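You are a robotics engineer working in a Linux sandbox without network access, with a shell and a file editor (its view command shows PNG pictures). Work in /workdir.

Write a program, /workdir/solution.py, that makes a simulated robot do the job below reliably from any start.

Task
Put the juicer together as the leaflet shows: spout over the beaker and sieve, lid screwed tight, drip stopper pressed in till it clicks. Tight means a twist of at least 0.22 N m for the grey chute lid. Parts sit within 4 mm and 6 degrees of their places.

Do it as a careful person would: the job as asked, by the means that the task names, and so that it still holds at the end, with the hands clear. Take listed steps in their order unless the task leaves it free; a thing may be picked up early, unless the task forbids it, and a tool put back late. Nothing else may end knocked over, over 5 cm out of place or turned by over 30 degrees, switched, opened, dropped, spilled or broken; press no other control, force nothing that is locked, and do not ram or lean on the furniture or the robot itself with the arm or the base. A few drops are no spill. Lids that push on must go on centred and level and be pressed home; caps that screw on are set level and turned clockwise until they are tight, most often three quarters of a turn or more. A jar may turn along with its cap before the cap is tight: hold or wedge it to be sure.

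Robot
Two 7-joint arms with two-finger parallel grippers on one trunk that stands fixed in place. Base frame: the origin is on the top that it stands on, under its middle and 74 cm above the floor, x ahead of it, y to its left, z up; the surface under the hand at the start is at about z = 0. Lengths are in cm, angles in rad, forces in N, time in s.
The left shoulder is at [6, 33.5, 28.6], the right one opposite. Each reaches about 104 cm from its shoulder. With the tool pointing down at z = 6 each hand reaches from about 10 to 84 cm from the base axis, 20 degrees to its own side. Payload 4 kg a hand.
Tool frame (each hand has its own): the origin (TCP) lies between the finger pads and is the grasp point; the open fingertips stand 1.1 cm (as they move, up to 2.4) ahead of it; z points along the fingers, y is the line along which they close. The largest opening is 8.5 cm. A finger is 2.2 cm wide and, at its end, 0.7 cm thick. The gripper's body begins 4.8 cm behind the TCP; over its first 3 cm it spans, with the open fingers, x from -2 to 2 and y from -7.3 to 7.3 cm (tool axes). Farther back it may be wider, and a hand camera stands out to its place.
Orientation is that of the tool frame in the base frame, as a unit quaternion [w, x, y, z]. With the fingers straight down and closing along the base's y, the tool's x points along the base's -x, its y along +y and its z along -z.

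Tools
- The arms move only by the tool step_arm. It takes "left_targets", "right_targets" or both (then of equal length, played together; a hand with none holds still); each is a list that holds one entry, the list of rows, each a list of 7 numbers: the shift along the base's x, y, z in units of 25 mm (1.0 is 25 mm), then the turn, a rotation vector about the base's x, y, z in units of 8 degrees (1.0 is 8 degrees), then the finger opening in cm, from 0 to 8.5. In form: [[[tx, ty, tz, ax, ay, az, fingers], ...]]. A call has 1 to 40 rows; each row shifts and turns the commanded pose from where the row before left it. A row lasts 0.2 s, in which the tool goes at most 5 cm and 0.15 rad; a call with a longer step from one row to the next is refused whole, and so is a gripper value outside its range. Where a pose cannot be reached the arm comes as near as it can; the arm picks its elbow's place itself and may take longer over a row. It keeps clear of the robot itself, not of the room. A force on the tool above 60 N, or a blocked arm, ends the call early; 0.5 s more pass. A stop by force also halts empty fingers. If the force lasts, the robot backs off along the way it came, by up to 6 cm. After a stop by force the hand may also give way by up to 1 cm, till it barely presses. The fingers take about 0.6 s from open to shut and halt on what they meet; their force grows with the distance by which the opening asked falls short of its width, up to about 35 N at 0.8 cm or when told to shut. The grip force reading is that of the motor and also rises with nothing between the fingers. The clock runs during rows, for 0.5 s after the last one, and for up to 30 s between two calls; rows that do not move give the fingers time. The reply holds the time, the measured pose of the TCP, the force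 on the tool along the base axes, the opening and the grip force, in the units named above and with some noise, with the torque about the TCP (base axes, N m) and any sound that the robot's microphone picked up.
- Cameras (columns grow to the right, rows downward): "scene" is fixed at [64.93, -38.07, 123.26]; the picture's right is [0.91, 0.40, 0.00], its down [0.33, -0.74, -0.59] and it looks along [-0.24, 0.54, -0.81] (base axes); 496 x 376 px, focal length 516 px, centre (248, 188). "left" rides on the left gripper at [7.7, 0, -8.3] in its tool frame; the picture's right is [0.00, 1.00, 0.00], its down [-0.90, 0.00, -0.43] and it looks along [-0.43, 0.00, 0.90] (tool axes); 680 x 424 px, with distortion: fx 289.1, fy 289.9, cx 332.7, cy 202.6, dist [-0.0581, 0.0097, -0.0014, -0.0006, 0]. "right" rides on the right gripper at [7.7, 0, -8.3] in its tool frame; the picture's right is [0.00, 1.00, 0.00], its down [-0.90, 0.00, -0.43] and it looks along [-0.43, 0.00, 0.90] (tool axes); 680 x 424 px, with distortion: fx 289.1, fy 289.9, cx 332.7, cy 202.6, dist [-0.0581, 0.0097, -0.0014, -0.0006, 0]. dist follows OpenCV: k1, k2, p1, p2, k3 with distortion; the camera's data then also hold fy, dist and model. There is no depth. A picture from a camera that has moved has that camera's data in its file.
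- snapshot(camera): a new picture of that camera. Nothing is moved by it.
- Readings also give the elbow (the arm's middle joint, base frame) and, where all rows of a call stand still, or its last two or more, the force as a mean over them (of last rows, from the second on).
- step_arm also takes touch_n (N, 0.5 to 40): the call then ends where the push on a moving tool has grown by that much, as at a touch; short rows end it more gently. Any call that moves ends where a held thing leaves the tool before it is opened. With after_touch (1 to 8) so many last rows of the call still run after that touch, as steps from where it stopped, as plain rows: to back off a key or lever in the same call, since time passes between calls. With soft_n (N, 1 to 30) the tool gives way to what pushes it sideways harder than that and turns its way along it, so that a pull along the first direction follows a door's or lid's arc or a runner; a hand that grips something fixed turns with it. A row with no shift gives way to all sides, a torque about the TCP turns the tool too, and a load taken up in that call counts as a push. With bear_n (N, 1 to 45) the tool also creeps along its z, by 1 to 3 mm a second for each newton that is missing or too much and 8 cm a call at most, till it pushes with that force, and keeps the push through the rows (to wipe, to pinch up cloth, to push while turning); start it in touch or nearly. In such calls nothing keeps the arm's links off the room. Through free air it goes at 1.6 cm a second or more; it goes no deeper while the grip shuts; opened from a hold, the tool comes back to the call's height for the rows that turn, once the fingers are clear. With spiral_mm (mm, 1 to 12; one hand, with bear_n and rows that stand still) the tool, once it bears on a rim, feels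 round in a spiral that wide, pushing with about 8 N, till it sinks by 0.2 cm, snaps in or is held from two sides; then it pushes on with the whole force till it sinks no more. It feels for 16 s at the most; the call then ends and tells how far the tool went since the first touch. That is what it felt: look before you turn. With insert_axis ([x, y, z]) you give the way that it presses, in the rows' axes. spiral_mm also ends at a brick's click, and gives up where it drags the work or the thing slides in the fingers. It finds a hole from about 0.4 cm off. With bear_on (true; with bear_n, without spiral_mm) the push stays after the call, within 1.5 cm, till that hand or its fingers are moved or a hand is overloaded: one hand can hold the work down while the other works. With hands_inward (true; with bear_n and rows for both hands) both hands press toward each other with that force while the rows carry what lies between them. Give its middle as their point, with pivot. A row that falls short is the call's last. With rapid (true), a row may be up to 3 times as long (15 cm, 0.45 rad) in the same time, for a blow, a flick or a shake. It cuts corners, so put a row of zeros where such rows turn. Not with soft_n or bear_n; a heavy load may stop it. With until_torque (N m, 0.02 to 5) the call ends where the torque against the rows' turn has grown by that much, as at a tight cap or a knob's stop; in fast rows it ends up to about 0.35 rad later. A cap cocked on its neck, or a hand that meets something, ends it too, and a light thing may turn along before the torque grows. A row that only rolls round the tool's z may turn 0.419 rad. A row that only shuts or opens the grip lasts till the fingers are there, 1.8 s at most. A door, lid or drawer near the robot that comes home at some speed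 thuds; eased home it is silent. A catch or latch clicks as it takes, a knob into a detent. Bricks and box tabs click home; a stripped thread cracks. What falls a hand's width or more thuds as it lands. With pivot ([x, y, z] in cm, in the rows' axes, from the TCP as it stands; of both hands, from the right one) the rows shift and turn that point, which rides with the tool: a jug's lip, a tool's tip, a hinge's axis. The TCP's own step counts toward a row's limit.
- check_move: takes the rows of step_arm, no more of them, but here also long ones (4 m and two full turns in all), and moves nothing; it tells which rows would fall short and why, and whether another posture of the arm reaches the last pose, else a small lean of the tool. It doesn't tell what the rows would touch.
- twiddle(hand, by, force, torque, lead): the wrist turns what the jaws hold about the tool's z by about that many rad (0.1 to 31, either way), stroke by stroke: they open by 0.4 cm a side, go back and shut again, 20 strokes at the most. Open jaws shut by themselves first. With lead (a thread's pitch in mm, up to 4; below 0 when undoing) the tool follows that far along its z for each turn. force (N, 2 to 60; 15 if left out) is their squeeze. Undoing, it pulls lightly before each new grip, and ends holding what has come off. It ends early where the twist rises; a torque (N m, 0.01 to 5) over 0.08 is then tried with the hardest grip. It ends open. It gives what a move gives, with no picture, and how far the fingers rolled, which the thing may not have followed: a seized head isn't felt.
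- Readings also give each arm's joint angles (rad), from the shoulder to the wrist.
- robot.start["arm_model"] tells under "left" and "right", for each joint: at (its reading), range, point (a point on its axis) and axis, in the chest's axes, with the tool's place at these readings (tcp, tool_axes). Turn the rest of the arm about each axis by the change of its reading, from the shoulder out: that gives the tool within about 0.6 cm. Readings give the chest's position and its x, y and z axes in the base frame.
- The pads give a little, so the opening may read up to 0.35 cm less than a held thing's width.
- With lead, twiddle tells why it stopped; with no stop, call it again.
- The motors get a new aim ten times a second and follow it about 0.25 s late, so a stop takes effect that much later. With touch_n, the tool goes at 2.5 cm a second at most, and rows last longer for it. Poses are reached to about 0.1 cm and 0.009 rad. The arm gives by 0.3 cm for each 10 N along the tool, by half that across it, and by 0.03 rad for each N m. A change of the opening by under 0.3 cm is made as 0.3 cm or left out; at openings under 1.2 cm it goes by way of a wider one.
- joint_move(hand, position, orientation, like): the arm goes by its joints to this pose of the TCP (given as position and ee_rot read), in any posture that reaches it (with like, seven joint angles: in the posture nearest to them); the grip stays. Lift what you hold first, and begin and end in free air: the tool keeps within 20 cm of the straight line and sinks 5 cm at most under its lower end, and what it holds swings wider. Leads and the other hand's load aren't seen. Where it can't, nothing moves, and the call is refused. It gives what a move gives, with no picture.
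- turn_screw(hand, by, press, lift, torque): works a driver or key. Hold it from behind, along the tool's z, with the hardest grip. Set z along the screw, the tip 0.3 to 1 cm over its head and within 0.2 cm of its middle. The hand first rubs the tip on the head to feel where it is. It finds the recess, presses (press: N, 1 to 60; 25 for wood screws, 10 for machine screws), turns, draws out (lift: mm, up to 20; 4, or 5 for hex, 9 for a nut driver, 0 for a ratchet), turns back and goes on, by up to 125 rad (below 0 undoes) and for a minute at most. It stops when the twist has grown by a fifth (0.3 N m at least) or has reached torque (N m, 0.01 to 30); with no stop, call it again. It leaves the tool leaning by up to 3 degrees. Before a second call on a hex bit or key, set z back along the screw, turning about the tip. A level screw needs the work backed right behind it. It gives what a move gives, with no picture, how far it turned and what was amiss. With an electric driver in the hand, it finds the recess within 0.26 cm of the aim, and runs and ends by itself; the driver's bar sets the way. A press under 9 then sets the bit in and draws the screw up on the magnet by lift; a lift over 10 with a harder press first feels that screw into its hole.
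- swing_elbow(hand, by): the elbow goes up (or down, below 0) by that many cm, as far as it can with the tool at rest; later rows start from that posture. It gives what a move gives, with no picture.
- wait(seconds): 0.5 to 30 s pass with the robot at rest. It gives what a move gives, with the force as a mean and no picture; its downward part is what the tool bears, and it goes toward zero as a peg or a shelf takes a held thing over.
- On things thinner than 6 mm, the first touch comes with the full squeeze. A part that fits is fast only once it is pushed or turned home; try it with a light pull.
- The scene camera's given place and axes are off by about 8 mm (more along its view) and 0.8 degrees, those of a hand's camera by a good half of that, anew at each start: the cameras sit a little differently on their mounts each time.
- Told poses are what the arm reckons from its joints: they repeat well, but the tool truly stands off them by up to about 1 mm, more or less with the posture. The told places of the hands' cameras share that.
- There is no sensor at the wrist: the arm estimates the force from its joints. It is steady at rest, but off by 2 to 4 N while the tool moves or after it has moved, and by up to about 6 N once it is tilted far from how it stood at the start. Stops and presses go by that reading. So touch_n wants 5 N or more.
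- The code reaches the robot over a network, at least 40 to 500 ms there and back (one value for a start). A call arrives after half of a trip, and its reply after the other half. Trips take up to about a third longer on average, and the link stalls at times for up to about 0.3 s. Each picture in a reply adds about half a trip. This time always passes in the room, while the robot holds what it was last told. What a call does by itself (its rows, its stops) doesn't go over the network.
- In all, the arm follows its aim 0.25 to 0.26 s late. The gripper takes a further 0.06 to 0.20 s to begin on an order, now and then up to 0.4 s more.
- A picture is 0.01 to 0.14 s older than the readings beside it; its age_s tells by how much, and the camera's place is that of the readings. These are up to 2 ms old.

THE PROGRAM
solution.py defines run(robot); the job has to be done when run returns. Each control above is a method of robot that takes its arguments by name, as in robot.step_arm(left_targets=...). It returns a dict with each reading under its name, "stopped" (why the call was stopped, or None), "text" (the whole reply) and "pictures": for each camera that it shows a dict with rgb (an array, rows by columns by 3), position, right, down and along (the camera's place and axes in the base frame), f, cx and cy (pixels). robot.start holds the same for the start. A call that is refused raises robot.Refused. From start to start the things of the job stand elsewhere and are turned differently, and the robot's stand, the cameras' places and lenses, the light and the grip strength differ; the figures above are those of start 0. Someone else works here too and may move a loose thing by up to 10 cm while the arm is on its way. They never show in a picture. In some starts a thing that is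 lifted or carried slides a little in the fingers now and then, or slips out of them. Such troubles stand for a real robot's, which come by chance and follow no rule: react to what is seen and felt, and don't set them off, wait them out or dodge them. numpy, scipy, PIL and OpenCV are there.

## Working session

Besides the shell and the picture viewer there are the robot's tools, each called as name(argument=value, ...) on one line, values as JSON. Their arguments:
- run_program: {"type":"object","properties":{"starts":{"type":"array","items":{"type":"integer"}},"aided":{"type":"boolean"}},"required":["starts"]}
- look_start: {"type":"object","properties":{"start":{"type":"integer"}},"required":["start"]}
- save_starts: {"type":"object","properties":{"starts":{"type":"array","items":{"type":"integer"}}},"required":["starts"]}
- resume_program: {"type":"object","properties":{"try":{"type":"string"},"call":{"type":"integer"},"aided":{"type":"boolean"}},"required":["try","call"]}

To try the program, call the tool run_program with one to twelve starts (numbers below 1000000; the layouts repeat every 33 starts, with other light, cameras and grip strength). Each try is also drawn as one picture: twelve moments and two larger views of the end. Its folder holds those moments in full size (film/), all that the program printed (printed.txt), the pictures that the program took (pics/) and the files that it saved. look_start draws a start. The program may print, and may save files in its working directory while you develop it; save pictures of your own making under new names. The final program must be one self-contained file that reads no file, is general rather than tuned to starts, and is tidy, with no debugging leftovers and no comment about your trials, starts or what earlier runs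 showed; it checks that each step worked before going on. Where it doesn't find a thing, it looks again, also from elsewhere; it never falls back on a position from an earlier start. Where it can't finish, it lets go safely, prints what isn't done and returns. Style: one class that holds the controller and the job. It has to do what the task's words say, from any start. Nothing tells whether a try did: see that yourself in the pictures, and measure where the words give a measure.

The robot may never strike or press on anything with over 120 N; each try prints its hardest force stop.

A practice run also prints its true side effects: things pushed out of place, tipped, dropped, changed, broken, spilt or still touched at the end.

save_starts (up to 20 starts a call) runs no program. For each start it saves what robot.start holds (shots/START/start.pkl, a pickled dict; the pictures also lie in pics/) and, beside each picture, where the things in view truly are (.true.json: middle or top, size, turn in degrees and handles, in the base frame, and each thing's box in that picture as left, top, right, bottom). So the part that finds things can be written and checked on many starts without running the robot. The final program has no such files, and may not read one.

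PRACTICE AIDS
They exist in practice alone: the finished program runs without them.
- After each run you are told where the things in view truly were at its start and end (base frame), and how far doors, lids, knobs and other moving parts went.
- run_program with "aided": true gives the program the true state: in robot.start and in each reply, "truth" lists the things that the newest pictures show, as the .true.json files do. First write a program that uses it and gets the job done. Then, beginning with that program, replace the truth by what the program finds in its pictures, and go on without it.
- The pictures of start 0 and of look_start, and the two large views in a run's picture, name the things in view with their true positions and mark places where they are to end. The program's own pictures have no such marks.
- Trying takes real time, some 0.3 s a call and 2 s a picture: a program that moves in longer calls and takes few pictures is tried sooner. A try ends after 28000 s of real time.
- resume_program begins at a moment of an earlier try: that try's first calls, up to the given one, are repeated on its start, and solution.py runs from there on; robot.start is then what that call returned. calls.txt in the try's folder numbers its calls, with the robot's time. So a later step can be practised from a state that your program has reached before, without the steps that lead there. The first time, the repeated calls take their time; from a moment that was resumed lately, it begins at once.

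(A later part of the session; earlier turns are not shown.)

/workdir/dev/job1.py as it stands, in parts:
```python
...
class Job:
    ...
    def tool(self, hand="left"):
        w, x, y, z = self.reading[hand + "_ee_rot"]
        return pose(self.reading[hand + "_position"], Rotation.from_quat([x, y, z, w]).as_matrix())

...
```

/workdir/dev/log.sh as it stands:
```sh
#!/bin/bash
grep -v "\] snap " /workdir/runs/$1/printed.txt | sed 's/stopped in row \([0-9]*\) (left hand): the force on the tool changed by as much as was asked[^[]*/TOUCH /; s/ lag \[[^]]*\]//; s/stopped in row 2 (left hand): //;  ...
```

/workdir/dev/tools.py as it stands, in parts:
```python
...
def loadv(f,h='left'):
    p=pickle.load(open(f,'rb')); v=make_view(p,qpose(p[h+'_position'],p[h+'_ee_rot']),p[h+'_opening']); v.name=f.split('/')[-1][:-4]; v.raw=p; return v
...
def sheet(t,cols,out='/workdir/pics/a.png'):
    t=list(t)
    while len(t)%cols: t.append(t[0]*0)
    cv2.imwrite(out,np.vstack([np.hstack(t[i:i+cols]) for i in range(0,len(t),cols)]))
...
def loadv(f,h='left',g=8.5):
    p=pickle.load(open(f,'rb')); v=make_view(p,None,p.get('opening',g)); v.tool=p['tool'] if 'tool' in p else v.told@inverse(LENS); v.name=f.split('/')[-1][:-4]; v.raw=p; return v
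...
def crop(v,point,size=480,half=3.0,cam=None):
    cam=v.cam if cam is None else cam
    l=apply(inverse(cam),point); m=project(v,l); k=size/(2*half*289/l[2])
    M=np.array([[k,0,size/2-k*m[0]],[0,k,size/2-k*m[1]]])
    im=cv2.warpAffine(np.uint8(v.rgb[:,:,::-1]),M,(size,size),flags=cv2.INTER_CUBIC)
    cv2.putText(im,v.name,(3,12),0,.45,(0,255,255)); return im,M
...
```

```bash
cd /workdir; dev/log.sh 014_start0 230 | head -82; cat > /tmp/a.py <<'EOF'
exec(open('/workdir/dev/tools.py').read())
T=[]
for n in (12,24,34,36,38,40):
    f='/workdir/runs/014_start0/v%03d.pkl'%n
    import os
    if not os.path.exists(f): f='/workdir/runs/014_start0/v%03d.pkl'%(n+1)
    v=loadv(f); s=v.state
    print(n,[(t['name'],t['centre'],t['tilt'],t['foot_top_z']) for t in v.raw['truth'] if 'auger' in t['name'] or 'basket' in t['name']], v.tool[:3,3])
    im,M=crop(v,(23.6,35,17),half=6.5,size=480); T.append(im)
sheet(T,3)
EOF
python3 /tmp/a.py
```

```text
wiper plan 0.0 5.67 lean 0 yaws -120 -180
  [1] 196s l  [36.95, 68.24, 19.4] yaw -120.0 tilt 0.1 F [-1.0, -0.9, 0.6] Mz 0.09 g 2.2 0.0 j4 1.60 j7 -0.27  
   fit wiper [-0.005  0.01   0.051] [-0. -0. -0.] [0.77] -> [33.01 70.5   1.  ]
  [3] 197s l  [36.99, 68.14, 10.46] yaw -120.1 tilt 0.1 F [-1.4, -1.5, 0.2] Mz 0.09 g 2.2 0.1 j4 1.72 j7 -0.30  
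   fit wiper [0.003 0.013 0.041] [-0. -0. -0.] [0.77 0.76] -> [33.02 70.49  1.04]
  [5] 199s l {'touch_n': 8} [37.04, 68.25, 8.52] yaw -120.1 tilt 0.3 F [-2.0, -0.3, 0.2] Mz 0.04 g 2.2 0.1 j4 1.73 j7 -0.30  
  [6] 200s l  [37.04, 68.26, 8.52] yaw -120.1 tilt 0.3 F [-2.0, -0.2, 0.2] Mz 0.04 g 0.53 32.4 j4 1.73 j7 -0.30  
   grip wiper [ 0.01 -0.    0.  ] [0.4 0.  1.7] 0.73 | loose [0.03 0.01 0.02] [0.6 0.  1.8] 0.74 
  [8] 202s l  [37.05, 68.25, 11.52] yaw -120.1 tilt 0.3 F [-1.6, -1.0, -3.1] Mz -0.13 g 0.53 32.5 j4 1.70 j7 -0.29  
  [9] 206s l  [23.5, 30.39, 25.05] yaw -178.2 tilt 1.0 F [-0.8, -1.1, 0.2] Mz 0.1 g 0.53 32.3 j4 2.25 j7 0.13  
   grip wiper [ 0.    0.01 -0.  ] [0.  0.1 0.5] 0.73 | loose [ 0.02  0.01 -0.01] [0.  0.1 0.5] 0.73 
   fit bowl [0.147 0.083 0.002] [ 0.   0.  -0.3] [0.57] -> [23.63 35.05 10.95]
   off [ 0.19 -0.14 -0.  ] [0.1 0.1 0. ]
  [11] 212s l {'touch_n': 7} [23.77, 30.55, 19.7] yaw -178.1 tilt 0.5 F [-0.9, -0.9, 0.4] Mz 0.0 g 0.53 32.3 j4 2.39 j7 0.06 TOUCH 
   short 0.13
   grip wiper [ 0.   -0.02  0.03] [-0.  -0.1  0.3] 0.78 | loose [ 0.02 -0.03  0.05] [ 0.  -0.2  0.3] 0.78 
  [13] 213s l  [23.77, 30.56, 19.7] yaw -178.1 tilt 0.5 F [-0.7, -1.0, -0.6] Mz -0.01 g 1.4 0.2 j4 2.39 j7 0.06  
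  [14] 215s l  [23.73, 30.53, 26.76] yaw -178.2 tilt 0.5 F [-0.4, -0.7, -2.3] Mz 0.05 g 1.4 0.1 j4 2.21 j7 0.12  
   fit wiper [-0.002  0.     0.069] [-0.01 -0.36 -0.  ] [0.76] -> [23.68 35.13 12.19]
   RESULT wiper [0.2  0.16 0.07] 0.5 -180.0 0.76
   true wiper [23.7, 35.1, 15.1] yaw 30.0 tilt 0 [12.1, 18.1]
basket plan 0.0 7.3 lean 0 yaws 135 -180
  [16] 218s l  [29.63, -2.26, 20.4] yaw 134.9 tilt 0.4 F [-1.5, -2.0, -0.4] Mz 0.12 g 2.2 0.1 j4 1.71 j7 -0.62  
   fit basket [-0.028 -0.     0.023] [-0. -0. -0.] [0.74] -> [32.52  0.48  0.97]
  [18] 220s l  [29.77, -2.27, 11.49] yaw 135.0 tilt 0.3 F [-1.3, -0.4, -0.4] Mz 0.11 g 2.2 0.0 j4 1.84 j7 -0.72  
   fit basket [-0.009 -0.002  0.034] [-0. -0. -0.] [0.74 0.68] -> [32.53  0.48  1.  ]
  [20] 222s l {'touch_n': 8} [29.75, -2.31, 9.56] yaw 135.0 tilt 0.3 F [-0.3, -0.7, 0.7] Mz 0.18 g 2.2 0.1 j4 1.86 j7 -0.77  
  [21] 223s l  [29.74, -2.31, 9.55] yaw 135.0 tilt 0.3 F [-0.5, -0.6, 0.7] Mz 0.18 g 0.53 32.6 j4 1.86 j7 -0.77  
   grip basket [-0.01  0.04  0.03] [ 0.3 -0.6 -0. ] 0.75 | loose [-0.02  0.04  0.08] [ 0.6 -0.7 -0.1] 0.79 
  [23] 225s l  [29.72, -2.35, 12.65] yaw 135.0 tilt 0.3 F [-0.3, -1.6, -2.9] Mz 0.3 g 0.53 32.9 j4 1.83 j7 -0.72  
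  [24] 229s l  [23.45, 31.12, 27.21] yaw -179.7 tilt 0.9 F [-1.3, -1.2, -0.5] Mz 0.19 g 0.53 32.4 j4 2.20 j7 0.21  
   grip basket [0.   0.03 0.01] [-0.1 -0.   0.3] 0.67 | loose [0.01 0.03 0.01] [-0.1 -0.   0.3] 0.67 
   fit bowl [0.163 0.056 0.001] [ 0.01 -0.   -0.08] [0.59] -> [23.64 35.03 10.95]
   off [ 0.18  0.01 -0.09] [ 0.1 -0.1 -0. ]
  [26] 235s l {'touch_n': 7} [23.67, 31.01, 20.74] yaw -179.7 tilt 0.8 F [-1.4, -0.6, 0.5] Mz 0.16 g 0.53 33.4 j4 2.37 j7 0.13 TOUCH 
   short 0.04
   grip basket [-0.   -0.   -0.04] [ 0.2 -0.1  0.6] 0.73 | loose [-0.    0.01 -0.07] [ 0.2 -0.1  0.8] 0.75 
  [28] 236s l  [23.68, 31.01, 20.73] yaw -179.7 tilt 0.8 F [-1.0, -0.5, -0.1] Mz 0.15 g 1.4 0.1 j4 2.37 j7 0.13  
  [29] 238s l  [23.61, 31.02, 27.75] yaw -179.9 tilt 1.0 F [-0.5, -1.7, -2.9] Mz 0.1 g 1.4 0.0 j4 2.19 j7 0.19  
   fit basket [ 0.009 -0.009  0.035] [ 0.12 -0.93  0.  ] [0.79] -> [23.63 35.   12.15]
   RESULT basket [0.15 0.03 0.04] 1.0 179.5 0.79
   true basket [23.7, 35.0, 15.6] yaw 135.0 tilt 0 [12.1, 19.1]
auger plan 0.0 0.54 lean 0 yaws 150 -150
  [31] 242s l  [32.52, 10.44, 18.53] yaw 150.3 tilt 0.3 F [-1.2, -0.8, -0.1] Mz 0.1 g 3.18 0.0 j4 1.98 j7 -0.56  
   fit auger [ 0.063  0.007 -0.018] [ 0. -0.  0.] [0.7] -> [32.44 10.53  0.93]
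  [33] 243s l  [32.37, 10.6, 10.15] yaw 149.9 tilt 0.2 F [-1.8, 0.4, 0.1] Mz 0.07 g 3.18 0.0 j4 2.11 j7 -0.73  
   fit auger [ 0.049 -0.006 -0.091] [ 0. -0.  0.] [0.7  0.59] -> [32.4  10.55  0.84]
  [35] 245s l {'touch_n': 8} [32.5, 10.56, 7.41] yaw 149.9 tilt 0.2 F [-1.1, -0.1, 0.0] Mz 0.05 g 3.18 0.0 j4 2.14 j7 -0.81  
  [36] 246s l  [32.48, 10.57, 7.4] yaw 149.9 tilt 0.2 F [-0.9, -0.1, -0.1] Mz 0.04 g 1.57 34.7 j4 2.14 j7 -0.81  
   grip auger [ 0.03  0.09 -0.02] [ 0.1  0.3 -0. ] 0.56 | loose [ 0.57  0.13 -0.63] [ -0.5 -10.6  -0.1] 0.76 SLID
  [38] 248s l  [32.45, 10.54, 10.41] yaw 149.9 tilt 0.2 F [-0.8, -1.1, -1.0] Mz 0.04 g 1.57 34.6 j4 2.10 j7 -0.74  
  [39] 251s l  [22.82, 34.72, 22.02] yaw -149.8 tilt 10.6 F [-2.2, 0.0, 0.7] Mz 0.05 g 1.57 34.4 j4 2.44 j7 -0.18  
   grip auger [ 0.11  0.02 -0.02] [-0.3  0.3 -0.2] 0.59 | loose [ 0.27  0.01 -0.34] [1.1 1.4 0.2] 0.74 SLID
   fit bowl [0.151 0.059 0.004] [-0.   -0.01  0.02] [0.57] -> [23.63 35.03 10.95]
   off [-0.08  0.    0.37] [-0.8 -1.4  0.1]
  [41] 252s l  [22.91, 34.86, 22.03] yaw -149.8 tilt 9.5 F [-2.6, 1.0, 9.4] Mz 0.03 g 1.57 34.8 j4 2.43 j7 -0.16  
   grip auger [-0.02  0.01  0.01] [ 0.1 -0.1  0.1] 0.76 | loose [-0.03  0.01  0.03] [ 0.1 -0.   0. ] 0.77 
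   fit bowl [0.13  0.073 0.003] [ 0.   -0.01  0.06] [0.57] -> [23.61 35.04 10.95]
   off [-0.22  0.04  0.34] [-0.3 -0.2  0.1]
  [43] 253s l  [22.92, 34.81, 22.02] yaw -150.3 tilt 9.7 F [-3.2, 3.8, 17.0] Mz -0.02 g 1.57 34.4 j4 2.44 j7 -0.15  
   grip auger [-0.03  0.01  0.01] [ 0.4 -0.2  0.2] 0.76 | loose [-0.03  0.01  0.03] [ 0.7 -0.3  0.1] 0.77 
   fit bowl [0.134 0.057 0.003] [ 0.   -0.01 -0.04] [0.56] -> [23.61 35.03 10.95]
   off [-0.2   0.01  0.33] [-0.4 -0.3 -0.5]
  [45] 254s l  [22.96, 34.81, 22.01] yaw -149.6 tilt 9.5 F [-4.0, 3.5, 25.7] Mz 0.08 g 1.57 35.0 j4 2.44 j7 -0.15  
   grip auger [-0.05  0.01  0.02] [ 0.6 -0.2  0.4] 0.74 | loose [-0.06  0.02  0.06] [ 1.1 -0.3  0.2] 0.77 
   fit bowl [0.141 0.049 0.003] [ 0.   -0.01  0.05] [0.54] -> [23.62 35.02 10.95]
   off [-0.21 -0.02  0.31] [-0.3 -0.1 -0.1]
  [47] 256s l  [22.97, 34.79, 21.86] yaw -149.6 tilt 10.0 F [-2.3, 4.7, 28.2] Mz 0.16 g 1.61 34.7 j4 2.45 j7 -0.14  
   grip auger [-0.1  -0.02 -0.02] [ 0.6 -0.2  0.4] 0.72 | loose [-0.01 -0.   -0.11] [ 1.4 -1.7  0.2] 0.74 
   fit bowl [0.138 0.06  0.004] [ 0.01 -0.01 -0.04] [0.56] -> [23.62 35.03 10.95]
   off [-0.13 -0.02  0.2 ] [ 0.  -0.6  0.1]
  [49] 257s l {'touch_n': 7} [22.96, 34.81, 21.76] yaw -149.6 tilt 9.7 F [-1.1, -0.3, 0.0] Mz 0.07 g 1.57 35.0 j4 2.44 j7 -0.16 TOUCH 
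   short 2.92
  [50] 263s l {'bear_n': 10, 'spiral_mm': 3} [22.75, 34.58, 20.22] yaw -149.6 tilt 9.4 F [0.4, 0.5, 0.6] Mz 0.02 g 1.57 35.0 j4 2.48 j7 -0.18 it sank and bears again, or is held from two sides ['the left tool went since the first 
   short 1.38
   grip auger [-0.14 -0.01 -0.  ] [ 0.4 -0.2  0.2] 0.66 | loose [-0.11 -0.01 -0.14] [ 1.  -3.7  0.2] 0.78 SLID
  [52] 264s l  [22.45, 34.54, 21.34] yaw -150.2 tilt 11.9 F [-5.5, -3.3, -5.3] Mz 0.06 g 1.57 34.7 j4 2.49 j7 -0.14  
   grip auger [ 0.08  0.03 -0.03] [-0.3  0.  -0.3] 0.71 | loose [ 0.39  0.02 -0.23] [0.  6.7 0. ] 0.76 
   fit bowl [0.155 0.069 0.003] [ 0.   -0.01  0.03] [0.55] -> [23.63 35.04 10.95]
   off [ 0.39 -0.01 -0.05] [ 0.5  1.  -0. ]
  [54] 265s l  [22.65, 34.57, 21.39] yaw -149.8 tilt 12.4 F [-8.4, -7.2, -4.8] Mz 0.02 g 1.57 35.0 j4 2.48 j7 -0.16  
SETBACK auger does not go in
12 [('strainer basket', [32.5, 0.5, 4.4], 0, [0.9, 7.9]), ('brown auger', [32.5, 10.5, 3.8], 0, [0.9, 6.7])] [23.77 30.55 19.7 ]
24 [('strainer basket', [23.5, 35.1, 22.1], 1, [18.5, 25.6]), ('brown auger', [32.5, 10.5, 3.8], 0, [0.9, 6.7])] [23.45 31.12 27.21]
34 [('strainer basket', [23.7, 35.0, 15.6], 0, [12.1, 19.1]), ('brown auger', [32.5, 10.5, 3.8], 0, [0.9, 6.7])] [32.37 10.6  10.15]
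36 [('strainer basket', [23.7, 35.0, 15.6], 0, [12.1, 19.1]), ('brown auger', [32.5, 10.5, 3.8], 0, [0.9, 6.7])] [32.48 10.57  7.4 ]Traceback (most recent call last):
  File "/tmp/a.py", line 7, in <module>
    v=loadv(f); s=v.state
  File "<string>", line 28, in loadv
FileNotFoundError: [Errno 2] No such file or directory: '/workdir/runs/014_start0/v039.pkl'
```

View /workdir/pics/a.png

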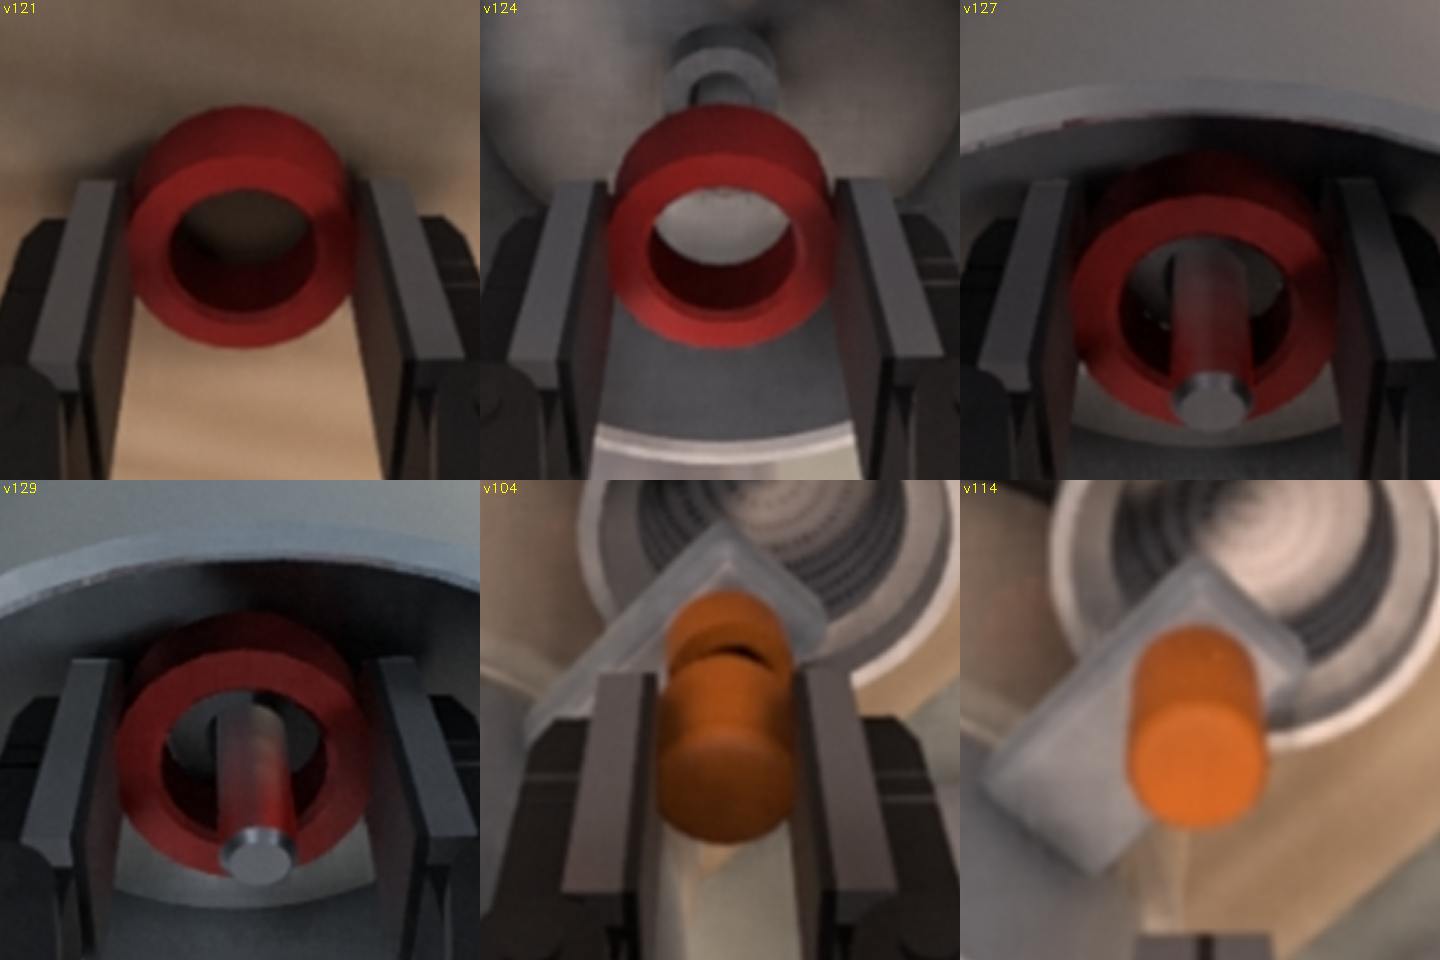

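```bash
cd /workdir && ls dev runs && wc -l dev/*.py && cat dev/geom.py dev/vis.py
```

```text
dev:
cal005.npy
cal006.npy
dbg.py
e1.py
e2.py
e3.py
e4.py
e5.py
e6.py
e7.py
geom.py
job0.py
job1.py
lib.py
log.sh
m1.py
m2.py
m3.py
m4.py
m5.py
m6.py
meas.py
mk.sh
mont.py
parts.py
search.py
shapes0.py
tools.py
vis.py

runs:
002_start1
004_start21
005_start21
006_start0
007_start21
008_start21
009_start21
010_start21
011_start0
011_start21
012_start0
013_start0
014_start0
   43 dev/dbg.py
   14 dev/e1.py
   25 dev/e2.py
   31 dev/e3.py
   30 dev/e4.py
   13 dev/e5.py
   25 dev/e6.py
    7 dev/e7.py
  147 dev/geom.py
  244 dev/job0.py
  345 dev/job1.py
   45 dev/lib.py
   25 dev/m1.py
   31 dev/m2.py
   16 dev/m3.py
   14 dev/m4.py
   25 dev/m5.py
   26 dev/m6.py
   34 dev/meas.py
   14 dev/mont.py
   76 dev/parts.py
   28 dev/search.py
   20 dev/shapes0.py
   42 dev/tools.py
  123 dev/vis.py
 1443 total
import math
from types import SimpleNamespace as Record

import cv2
import numpy as np
from scipy.spatial.transform import Rotation

UP = np.array([0.0, 0.0, 1.0])


# ---------------------------------------------------------------- poses

def turn(vector):
    return Rotation.from_rotvec(vector).as_matrix()


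def rotvec(matrix):
    return Rotation.from_matrix(matrix[:3, :3]).as_rotvec()


def pose(position, rotation=None):
    out = np.eye(4)
    out[:3, 3] = position
    if rotation is not None:
        out[:3, :3] = rotation
    return out


def upright(position, yaw=0.0):
    return pose(position, turn(UP * math.radians(yaw)))


def inverse(frame):
    return pose(-frame[:3, 3] @ frame[:3, :3], frame[:3, :3].T)


def apply(frame, points):
    return np.asarray(points, float) @ frame[:3, :3].T + frame[:3, 3]


def nudged(frame, step):
    """The frame shifted by step[:3] and turned by step[3:], both in its own axes."""
    return frame @ pose(step[:3], turn(step[3:6]))


def shifted(frame, shift):
    return pose(frame[:3, 3] + shift, frame[:3, :3])


def unit(vectors):
    return vectors / (np.linalg.norm(vectors, axis=-1, keepdims=True) + 1e-12)


def yaw_of(frame):
    return math.degrees(math.atan2(frame[1, 0] - frame[0, 1], frame[0, 0] + frame[1, 1]))


def tilt_of(frame):
    return math.degrees(math.acos(min(1.0, max(-1.0, frame[2, 2]))))


def wrapped(angle):
    return (angle + 180.0) % 360.0 - 180.0


# ---------------------------------------------------------------- shapes

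def make_shape(lathes=(), boxes=(), step=0.3):
    """A solid of turned profiles (x, y, closed loop of (r, z)) and boxes, with its edges sampled."""
    cones, edges = [], []
    for x, y, loop in lathes:
        loop = np.array(loop, float)
        sides = unit(np.roll(loop, -1, 0) - loop)
        for i, (r, z) in enumerate(loop):
            r1, z1 = loop[(i + 1) % len(loop)]
            if max(r, r1) > 0:
                cones.append((x, y, r, z, r1, z1 + 1e-3 * (z1 == z)))
            if r > 0:
                count = max(20, int(2 * math.pi * r / step))
                angle = np.arange(count) * 2 * math.pi / count
                out = np.stack([np.cos(angle), np.sin(angle), 0 * angle], 1)
                normals = [dz * out - dr * UP for dr, dz in (sides[i - 1], sides[i])]
                edges.append(np.stack([out * r + (x, y, z), np.cross(UP, out), *normals], 1))
    axes = np.eye(3)
    for box in np.reshape(boxes, (-1, 3, 2)):
        for a, b, c in ((0, 1, 2), (1, 2, 0), (2, 0, 1)):
            count = max(2, int((box[a, 1] - box[a, 0]) / step * 1.5))
            run = np.linspace(*box[a], count + 2)[1:-1, None] * axes[a]
            for i, j in ((0, 0), (0, 1), (1, 0), (1, 1)):
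                points = run + box[b, i] * axes[b] + box[c, j] * axes[c]
                edges.append(np.stack(np.broadcast_arrays(
                    points, axes[a], axes[b] * (2 * i - 1), axes[c] * (2 * j - 1)), 1))
    edges = np.concatenate(edges)
    low, high = edges[:, 0].min(0), edges[:, 0].max(0)
    return Record(cones=np.reshape(cones, (-1, 6)), boxes=np.reshape(boxes, (-1, 3, 2)), edges=edges,
                  middle=(low + high) / 2, reach=np.linalg.norm(high - low) / 2, step=step)


def first_hit(shape, origins, rays):
    """How far along each ray the shape is met (inf where it is missed), in the shape's frame."""
    best = np.full(len(rays), np.inf)
    origins = np.broadcast_to(origins, rays.shape)
    near = np.linalg.norm(np.cross(shape.middle - origins, rays), axis=1) < shape.reach
    o, d = origins[near, None], rays[near, None]
    found = np.full(len(o), np.inf)
    with np.errstate(divide="ignore", invalid="ignore"):
        if len(shape.cones):
            x, y, r0, z0, r1, z1 = shape.cones.T
            slope = (r1 - r0) / (z1 - z0)
            ox, oy, radius, grow = o[..., 0] - x, o[..., 1] - y, r0 + slope * (o[..., 2] - z0), slope * d[..., 2]
            a = d[..., 0] ** 2 + d[..., 1] ** 2 - grow ** 2
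            b = ox * d[..., 0] + oy * d[..., 1] - radius * grow
            root = np.sqrt(b * b - a * (ox * ox + oy * oy - radius * radius))
            for t in ((-b - root) / a, (-b + root) / a):
                along = (o[..., 2] + t * d[..., 2] - z0) / (z1 - z0)
                found = np.minimum(found, np.where((t > 0) & (along >= 0) & (along <= 1), t, np.inf).min(1))
        if len(shape.boxes):
            t = (shape.boxes - o[..., None]) / d[..., None]
            enter, leave = t.min(3).max(2), t.max(3).min(2)
            found = np.minimum(found, np.where((enter < leave) & (leave > 0), np.maximum(enter, 0), np.inf).min(1))
    best[near] = found
    return best


def outline(shape, eye):
    """Points and tangents of the edges that an eye sees, and which of them are contours."""
    points, tangents, first, second = shape.edges.transpose(1, 0, 2)
    sees_first, sees_second = ((eye - points) * first).sum(1) > 0, ((eye - points) * second).sum(1) > 0
    contour = sees_first != sees_second
    keep = contour | (sees_first & ((first * second).sum(1) < 0.6))
    points, tangents, contour = [points[keep]], [tangents[keep]], [contour[keep]]
    for x, y, r0, z0, r1, z1 in shape.cones:
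        count = int(math.hypot(r1 - r0, z1 - z0) / shape.step * 1.5)
        cosine = (r0 - (r1 - r0) / (z1 - z0) * (z0 - eye[2])) / (math.hypot(eye[0] - x, eye[1] - y) + 1e-9)
        if count and abs(cosine) < 0.95:
            for side in (-1, 1):
                angle = math.atan2(eye[1] - y, eye[0] - x) + side * math.acos(cosine)
                out = np.array([math.cos(angle), math.sin(angle), 0.0])
                start, run = out * r0 + (x, y, z0), out * (r1 - r0) + UP * (z1 - z0)
                points.append(start + np.linspace(0, 1, count + 2)[1:-1, None] * run)
                tangents.append(np.tile(unit(run), (count, 1)))
                contour.append(np.ones(count, bool))
    points, tangents, contour = map(np.concatenate, (points, tangents, contour))
    rays = unit(eye - points)
    lifted = points + 0.06 * rays
    free = np.isinf(first_hit(shape, lifted, rays))
    return points[free], tangents[free], contour[free]


# ---------------------------------------------------------------- pictures

CHANCE = 0.25


def fingertip(opening):
    """How far the fingertips stand ahead of the TCP."""
    return 5.715 * math.sqrt(1 - (opening / 11.43 - 0.085) ** 2) - 3.25


def gripper_boxes(opening):
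    """Fingers, links, body and camera as boxes in the tool frame."""
    inner, tip = opening / 2, fingertip(opening)
    finger = [(1.1, inner, inner + 0.75, tip - 0.7, tip),
              (1.1, inner, inner + 1.45, tip - 4.2, tip - 0.7),
              (1.9, inner, inner + 3.1, tip - 5.8, tip - 4.2),
              (1.9, 0.5, 5.0 + inner / 2, -7.0, tip - 5.8),
              (1.9, 0.5, 7.3, -10.0, -7.0)]
    boxes = [(-x, x, *sorted((side * y0, side * y1)), z0, z1) for x, y0, y1, z0, z1 in finger for side in (-1, 1)]
    return boxes + [(-2.0, 2.0, -4.0, 4.0, -8.0, -4.8), (-6.0, 4.5, -4.5, 4.5, -26.0, -8.0)]


def make_view(picture, tool, opening):
    rgb = picture["rgb"].astype(np.float32)
    axes = Rotation.from_matrix(np.array([picture[k] for k in ("right", "down", "along")]).T).as_matrix()
    return Record(rgb=rgb, smooth=cv2.GaussianBlur(rgb, (0, 0), 0.7), told=pose(picture["position"], axes),
                  focal=np.array([picture["f"], picture.get("fy", picture["f"])]),
                  centre=np.array([picture["cx"], picture["cy"]]), dist=picture.get("dist", np.zeros(5)),
                  tool=tool, hand=make_shape(boxes=gripper_boxes(opening), step=9.0), edges=None)


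def project(view, points):
    """Pixels of points given in the camera's frame."""
    depth = np.maximum(points[..., 2], 0.5)
    x, y = points[..., 0] / depth, points[..., 1] / depth
    k1, k2, p1, p2, k3 = view.dist
    r2 = np.minimum(x * x + y * y, 4.0)
    radial = 1 + r2 * (k1 + r2 * (k2 + r2 * k3))
    return np.stack([x * radial + 2 * p1 * x * y + p2 * (r2 + 2 * x * x),
                     y * radial + p1 * (r2 + 2 * y * y) + 2 * p2 * x * y], -1) * view.focal + view.centre


def within(view, pixels, margin=5):
    return ((pixels > margin) & (pixels < np.array(view.rgb.shape[1::-1]) - margin)).all(-1)


def sample(image, pixels, mode=cv2.INTER_LINEAR):
    pixels = pixels.astype(np.float32)
    return cv2.remap(image, pixels[..., 0], pixels[..., 1], mode, borderMode=cv2.BORDER_REPLICATE)


def unhidden(points, eye, blockers):
    """Which points an eye sees past the blockers, each a (shape, frame)."""
    free = np.ones(len(points), bool)
    for shape, frame in blockers:
        back = inverse(frame)
        origin = apply(back, eye)
        rays = apply(back, points) - origin
        length = np.linalg.norm(rays, axis=1)
        free &= first_hit(shape, origin, rays / length[:, None]) > length - 0.15
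    return free


def seen_outline(view, camera, shape, frame, blockers):
    """The shape's visible edge points (own frame), their pixels and their normals in the picture."""
    points, tangents, contour = outline(shape, apply(inverse(frame), camera[:3, 3]))
    local = inverse(camera) @ frame
    pixels = project(view, apply(local, points))
    keep = within(view, pixels) & unhidden(apply(frame, points), camera[:3, 3], [(view.hand, view.tool)] + blockers)
    along = unit(project(view, apply(local, points + 0.01 * tangents)) - pixels)
    return points[keep], pixels[keep], along[keep, ::-1] * (1, -1), contour[keep]


def edge_offsets(view, pixels, normals, width, count=5):
    """The strongest edges along each normal: their offsets in pixels and strengths from 0 to 1."""
    steps = np.arange(-width - 1.5, width + 1.6, 0.5)
    line = pixels[:, None] + steps[:, None] * normals[:, None]
    along = normals[:, None, ::-1] * (1, -1)
    colour = sum(sample(view.smooth, line + k * along, cv2.INTER_CUBIC) for k in (-1.3, 0, 1.3)) / 3
    colour = np.sqrt(np.maximum(colour, 0) + 12) * 22
    slope = np.linalg.norm(colour[:, 2:] - colour[:, :-2], axis=2)
    before, here, after = slope[:, :-2], slope[:, 1:-1], slope[:, 2:]
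    strength = np.where((here > before) & (here >= after), here ** 2 / (here ** 2 + 36), 0)
    offset = steps[2:-2] + 0.25 * np.clip((before - after) / (before - 2 * here + after - 1e-6), -1, 1)
    order = np.argsort(-strength, 1)[:, :count]
    return np.take_along_axis(offset, order, 1), np.take_along_axis(strength, order, 1)


def fit(scene, sigma, spreads=(4, 2.5, 1.5, 1.0, 0.7), start=None):
    """Fits unknowns with the given prior spread so that modelled edges lie on pictured ones.

    scene(x) lists (view, camera, shape, frame, blockers). Returns x and each entry's share of matched contour.
    """
    sigma = np.asarray(sigma, float)
    x = np.zeros(len(sigma)) if start is None else np.array(start, float)
    shares = np.zeros(len(scene(x)))
    for spread in spreads:
        trials = [scene(x + 1e-4 * step) for step in np.eye(len(x))]
        rows = []
        for i, (view, camera, shape, frame, blockers) in enumerate(scene(x)):
            points, pixels, normals, contour = seen_outline(view, camera, shape, frame, blockers)
            if len(points) < 12:
                continue
            moved = [project(view, apply(inverse(t[i][1]) @ t[i][3], points)) for t in trials]
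            slopes = ((np.array(moved) - pixels) * normals).sum(2).T / 1e-4
            weights = np.where(contour, 1.0, 0.6) * min(1.0, 60 / len(points))
            rows.append((slopes, *edge_offsets(view, pixels, normals, 2 + 2.5 * spread), weights,
                         np.full(len(points), i), contour))
        if not rows:
            break
        slopes, offsets, strengths, weights, owner, contour = map(np.concatenate, zip(*rows))
        step = np.zeros(len(x))
        for _ in range(8):
            votes = strengths * np.exp(-0.5 * ((offsets - (slopes @ step)[:, None]) / spread) ** 2)
            votes *= (weights / (votes.sum(1) + 0.3) / max(spread, 0.7) ** 2)[:, None]
            normal = slopes.T @ (slopes * votes.sum(1)[:, None]) + np.diag(sigma ** -2)
            step = np.linalg.solve(normal, slopes.T @ (votes * offsets).sum(1) - x / sigma ** 2)
        x += step
        matched = (strengths * np.exp(-0.5 * ((offsets - (slopes @ step)[:, None]) / 0.9) ** 2)).max(1)
        shares = np.bincount(owner, matched * contour, len(shares)) / (np.bincount(owner, contour, len(shares)) + 1e-9)
    return x, shares
```

```bash
cd /workdir && cat dev/search.py dev/parts.py
```

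```text
def edge_map(view):
    """For eight directions, how clearly each pixel lies on an edge across that direction."""
    colour = np.sqrt(np.maximum(view.smooth, 0) + 12) * 22
    across, down = (cv2.Sobel(colour, -1, *order, scale=0.125) for order in ((1, 0), (0, 1)))
    slopes = np.array([np.linalg.norm(across * math.cos(a) + down * math.sin(a), axis=2)
                       for a in np.arange(8) * math.pi / 8])
    clear = np.maximum(slopes - np.roll(slopes, 4, 0), 0) ** 2
    layers = np.array([cv2.GaussianBlur(cv2.dilate(layer, None), (0, 0), 0.7) for layer in clear / (clear + 25)])
    layers[:, [0, -1]] = layers[:, :, [0, -1]] = CHANCE
    return layers


def match(view, camera, shape, frames):
    """How well the outline lies on pictured edges in each of these poses, which must be much alike."""
    if view.edges is None:
        view.edges = edge_map(view)
    local = inverse(camera) @ frames
    middle = local[len(local) // 2]
    points, tangents, contour = outline(shape, inverse(middle)[:3, 3])
    chosen = np.linspace(0, len(points) - 1, min(len(points), 130)).astype(int)
    points, weights = points[chosen], np.where(contour[chosen], 1.0, 0.5)
    along = project(view, apply(middle, points + 0.01 * tangents[chosen])) - project(view, apply(middle, points))
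    layer = (np.round(np.arctan2(along[:, 1], along[:, 0]) * 8 / math.pi).astype(int) + 4) % 8
    pixels = project(view, np.float32(points @ local[:, :3, :3].transpose(0, 2, 1) + local[:, None, :3, 3]))
    column, row = np.clip(np.round(pixels), 0, np.array(view.edges.shape[:0:-1]) - 1).astype(int).transpose(2, 0, 1)
    return view.edges[layer, row, column] @ weights / weights.sum()


# ---------------------------------------------------------------- the juicer

def ring(inner, outer, low, high):
    return [(inner, low), (outer, low), (outer, high), (inner, high)]


def turned(*loops, step=0.3):
    return make_shape([(0, 0, loop) for loop in loops], step=step)


TUMBLER = turned([(0, 0), (2.58, 0), (2.9, 8.4), (2.69, 8.4), (2.42, 0.4), (0, 0.4)])

# Each shape has its origin in the middle of its foot; the spout and the beaker's ring lie toward -y.
SHAPES = {
    "base": make_shape(
        [(0, 0, [(0, 0), (6, 0), (6, 1.5), (5.65, 9.4), (5.5, 9.8), (5.1, 10), (0.5, 10), (0.5, 14.47),
                 (0.38, 14.6), (0, 14.6)]),
         (0, -10, ring(2.74, 3.14, 0.5, 1.02)), (0, 10, ring(2.74, 3.14, 0.5, 1.02))],
        [(-3.6, 3.6, 3.12, 3.6, 10, 10.62), (-3.6, 3.6, -3.6, -3.12, 10, 10.62),
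         (3.12, 3.6, -3.6, 3.6, 10, 10.62), (-3.6, -3.12, -3.6, 3.6, 10, 10.62)]),
    "beaker": TUMBLER,
    "cup": TUMBLER,
    "sieve": turned([(0, 0), (2.05, 0), (2.35, 1.75), (2.95, 1.75), (2.95, 2.9), (2.65, 2.9), (2.65, 2.08),
                     (2.12, 2.08), (1.85, 0.1), (0, 0.1)]),
    "bowl": make_shape(
        [(0, 0, [(0.555, 0.8), (5.4, 0.8), (5.4, 6), (5.13, 6), (4.99, 5.84), (5, 1.17), (1.1, 1.17), (1.1, 2.2),
                 (0.555, 2.2)]),
         (0, -8.6, ring(0.42, 0.845, 2.4, 3.34))],
        [(-0.97, 0.97, -9.65, -5.2, 1.3, 2.36), (-1.68, 1.68, 5.1, 8.0, 1.3, 3.33),
         (-1.68, 1.68, 8.6, 9.05, 1.3, 3.33), (1.22, 1.68, 8.0, 8.6, 1.3, 3.33), (-1.68, -1.22, 8.0, 8.6, 1.3, 3.33),
         (1.4, 1.68, 9.05, 10, 1.3, 2.9), (-1.68, -1.4, 9.05, 10, 1.3, 2.9)]),
    "gate": make_shape(boxes=[(-1.285, 1.285, -0.57, 0.57, 2.05, 3.55), (-1.13, 1.13, -0.21, 0.21, 0, 2.05)],
                       step=0.2),
    "stopper": turned([(0, 0), (0.38, 0), (0.38, 0.9), (0.85, 0.9), (0.85, 2.15), (0.78, 2.33), (0.6, 2.4), (0, 2.4)],
                      step=0.15),
    "seal": turned([(1.17, 0), (1.8, 0), (1.8, 1.28), (1.26, 1.28), (1.15, 1.15)], step=0.2),
    "wiper": turned(ring(4.42, 4.88, 4.8, 6), ring(4.42, 4.88, 0, 0.5)),
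    "basket": turned([(1.9, 0), (3.25, 0), (4.05, 5), (4.23, 5), (4.24, 7), (3.82, 7), (3.82, 5), (3.03, 0.4),
                      (1.9, 0.3)]),
    "auger": turned([(0, 0), (2, 0), (2.2, 1.2), (2.1, 2.6), (1.2, 3.78), (0.8, 3.78), (0.8, 5.62), (0.76, 5.75),
                     (0.65, 5.8), (0, 5.8)], step=0.2),
    "lid": turned([(5.55, 0), (5.85, 0), (5.85, 3.6), (2.3, 3.6), (2.3, 8), (1.88, 8), (1.88, 3.3), (5.55, 3.3)]),
    "hopper": turned([(2.45, 0), (2.7, 0), (2.7, 1.5), (4.3, 3.1), (4.3, 4.2), (4.05, 4.2), (4.05, 3.3), (2.42, 1.52),
                      (1.87, 1.5), (1.87, 1.25), (2.45, 1.25)]),
    "pusher": turned([(0, 0), (1.72, 0), (1.72, 4.6), (2.25, 4.6), (2.25, 5), (1.4, 5), (1.4, 8.45), (1.3, 8.7),
                      (1.05, 8.8), (0, 8.8)], step=0.25),
}


def part(host, seat, entry, width, tip, wall=0.0, spins=24, leans=(0, 10, -10, 20, -20), play=0.25):
    """A step of the leaflet.

    host, seat: what the part goes on and where; entry: how far above the seat it first meets the host;
    width, tip: the gripped width and the fingertips' height on the part; wall: the radius of a pinched wall;
    spins: in how many turns about its axis it is the same; leans: the tool's allowed leans in degrees.
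    """
    return Record(host=host, seat=seat, entry=entry, width=width, tip=tip, wall=wall, spins=spins, leans=leans, play=play)


LEAFLET = {
    "cup": part("base", (0, 10, 0.58), 0.5, 5.8, 6.9),
    "beaker": part("base", (0, -10, 0.58), 0.5, 5.8, 6.9),
    "sieve": part("beaker", (0, 0, 6.65), 1.75, 5.9, 1.6),
    "bowl": part("base", (0, 0, 10), 4.6, 0.52, 3.9, wall=5.14, spins=1, leans=(0,)),
    "gate": part("bowl", (0, 8.3, 1.6), 1.75, 1.2, 2.2, spins=2, leans=(0, 10, -10)),
    "stopper": part("bowl", (0, -8.6, 2.47), 0.9, 1.7, 1.1, leans=(0,), play=0.6),
    "seal": part("bowl", (0, 0, 1.17), 3.45, 3.6, 0.6, leans=(4, -4)),
    "wiper": part("bowl", (0, 0, 1.17), 4.85, 0.6, 5.0, wall=4.58, leans=(0,)),
    "basket": part("bowl", (0, 0, 1.17), 6.0, 0.59, 6.1, wall=3.955, leans=(0,)),
    "auger": part("bowl", (0, 0, 2.45), 2.2, 1.6, 4.1, leans=(0,), play=0.8),
    "lid": part("bowl", (0, 0, 5.3), 2.0, 4.6, 5.9, leans=(0,), play=0.6),
    "hopper": part("lid", (0, 0, 6.75), 1.25, 0.4, 3.3, wall=4.1, leans=(0,), play=0.6),
    "pusher": part("hopper", (0, 0, -3.1), 4.6, 2.8, 6.9, leans=(0,), play=0.8),
}
```

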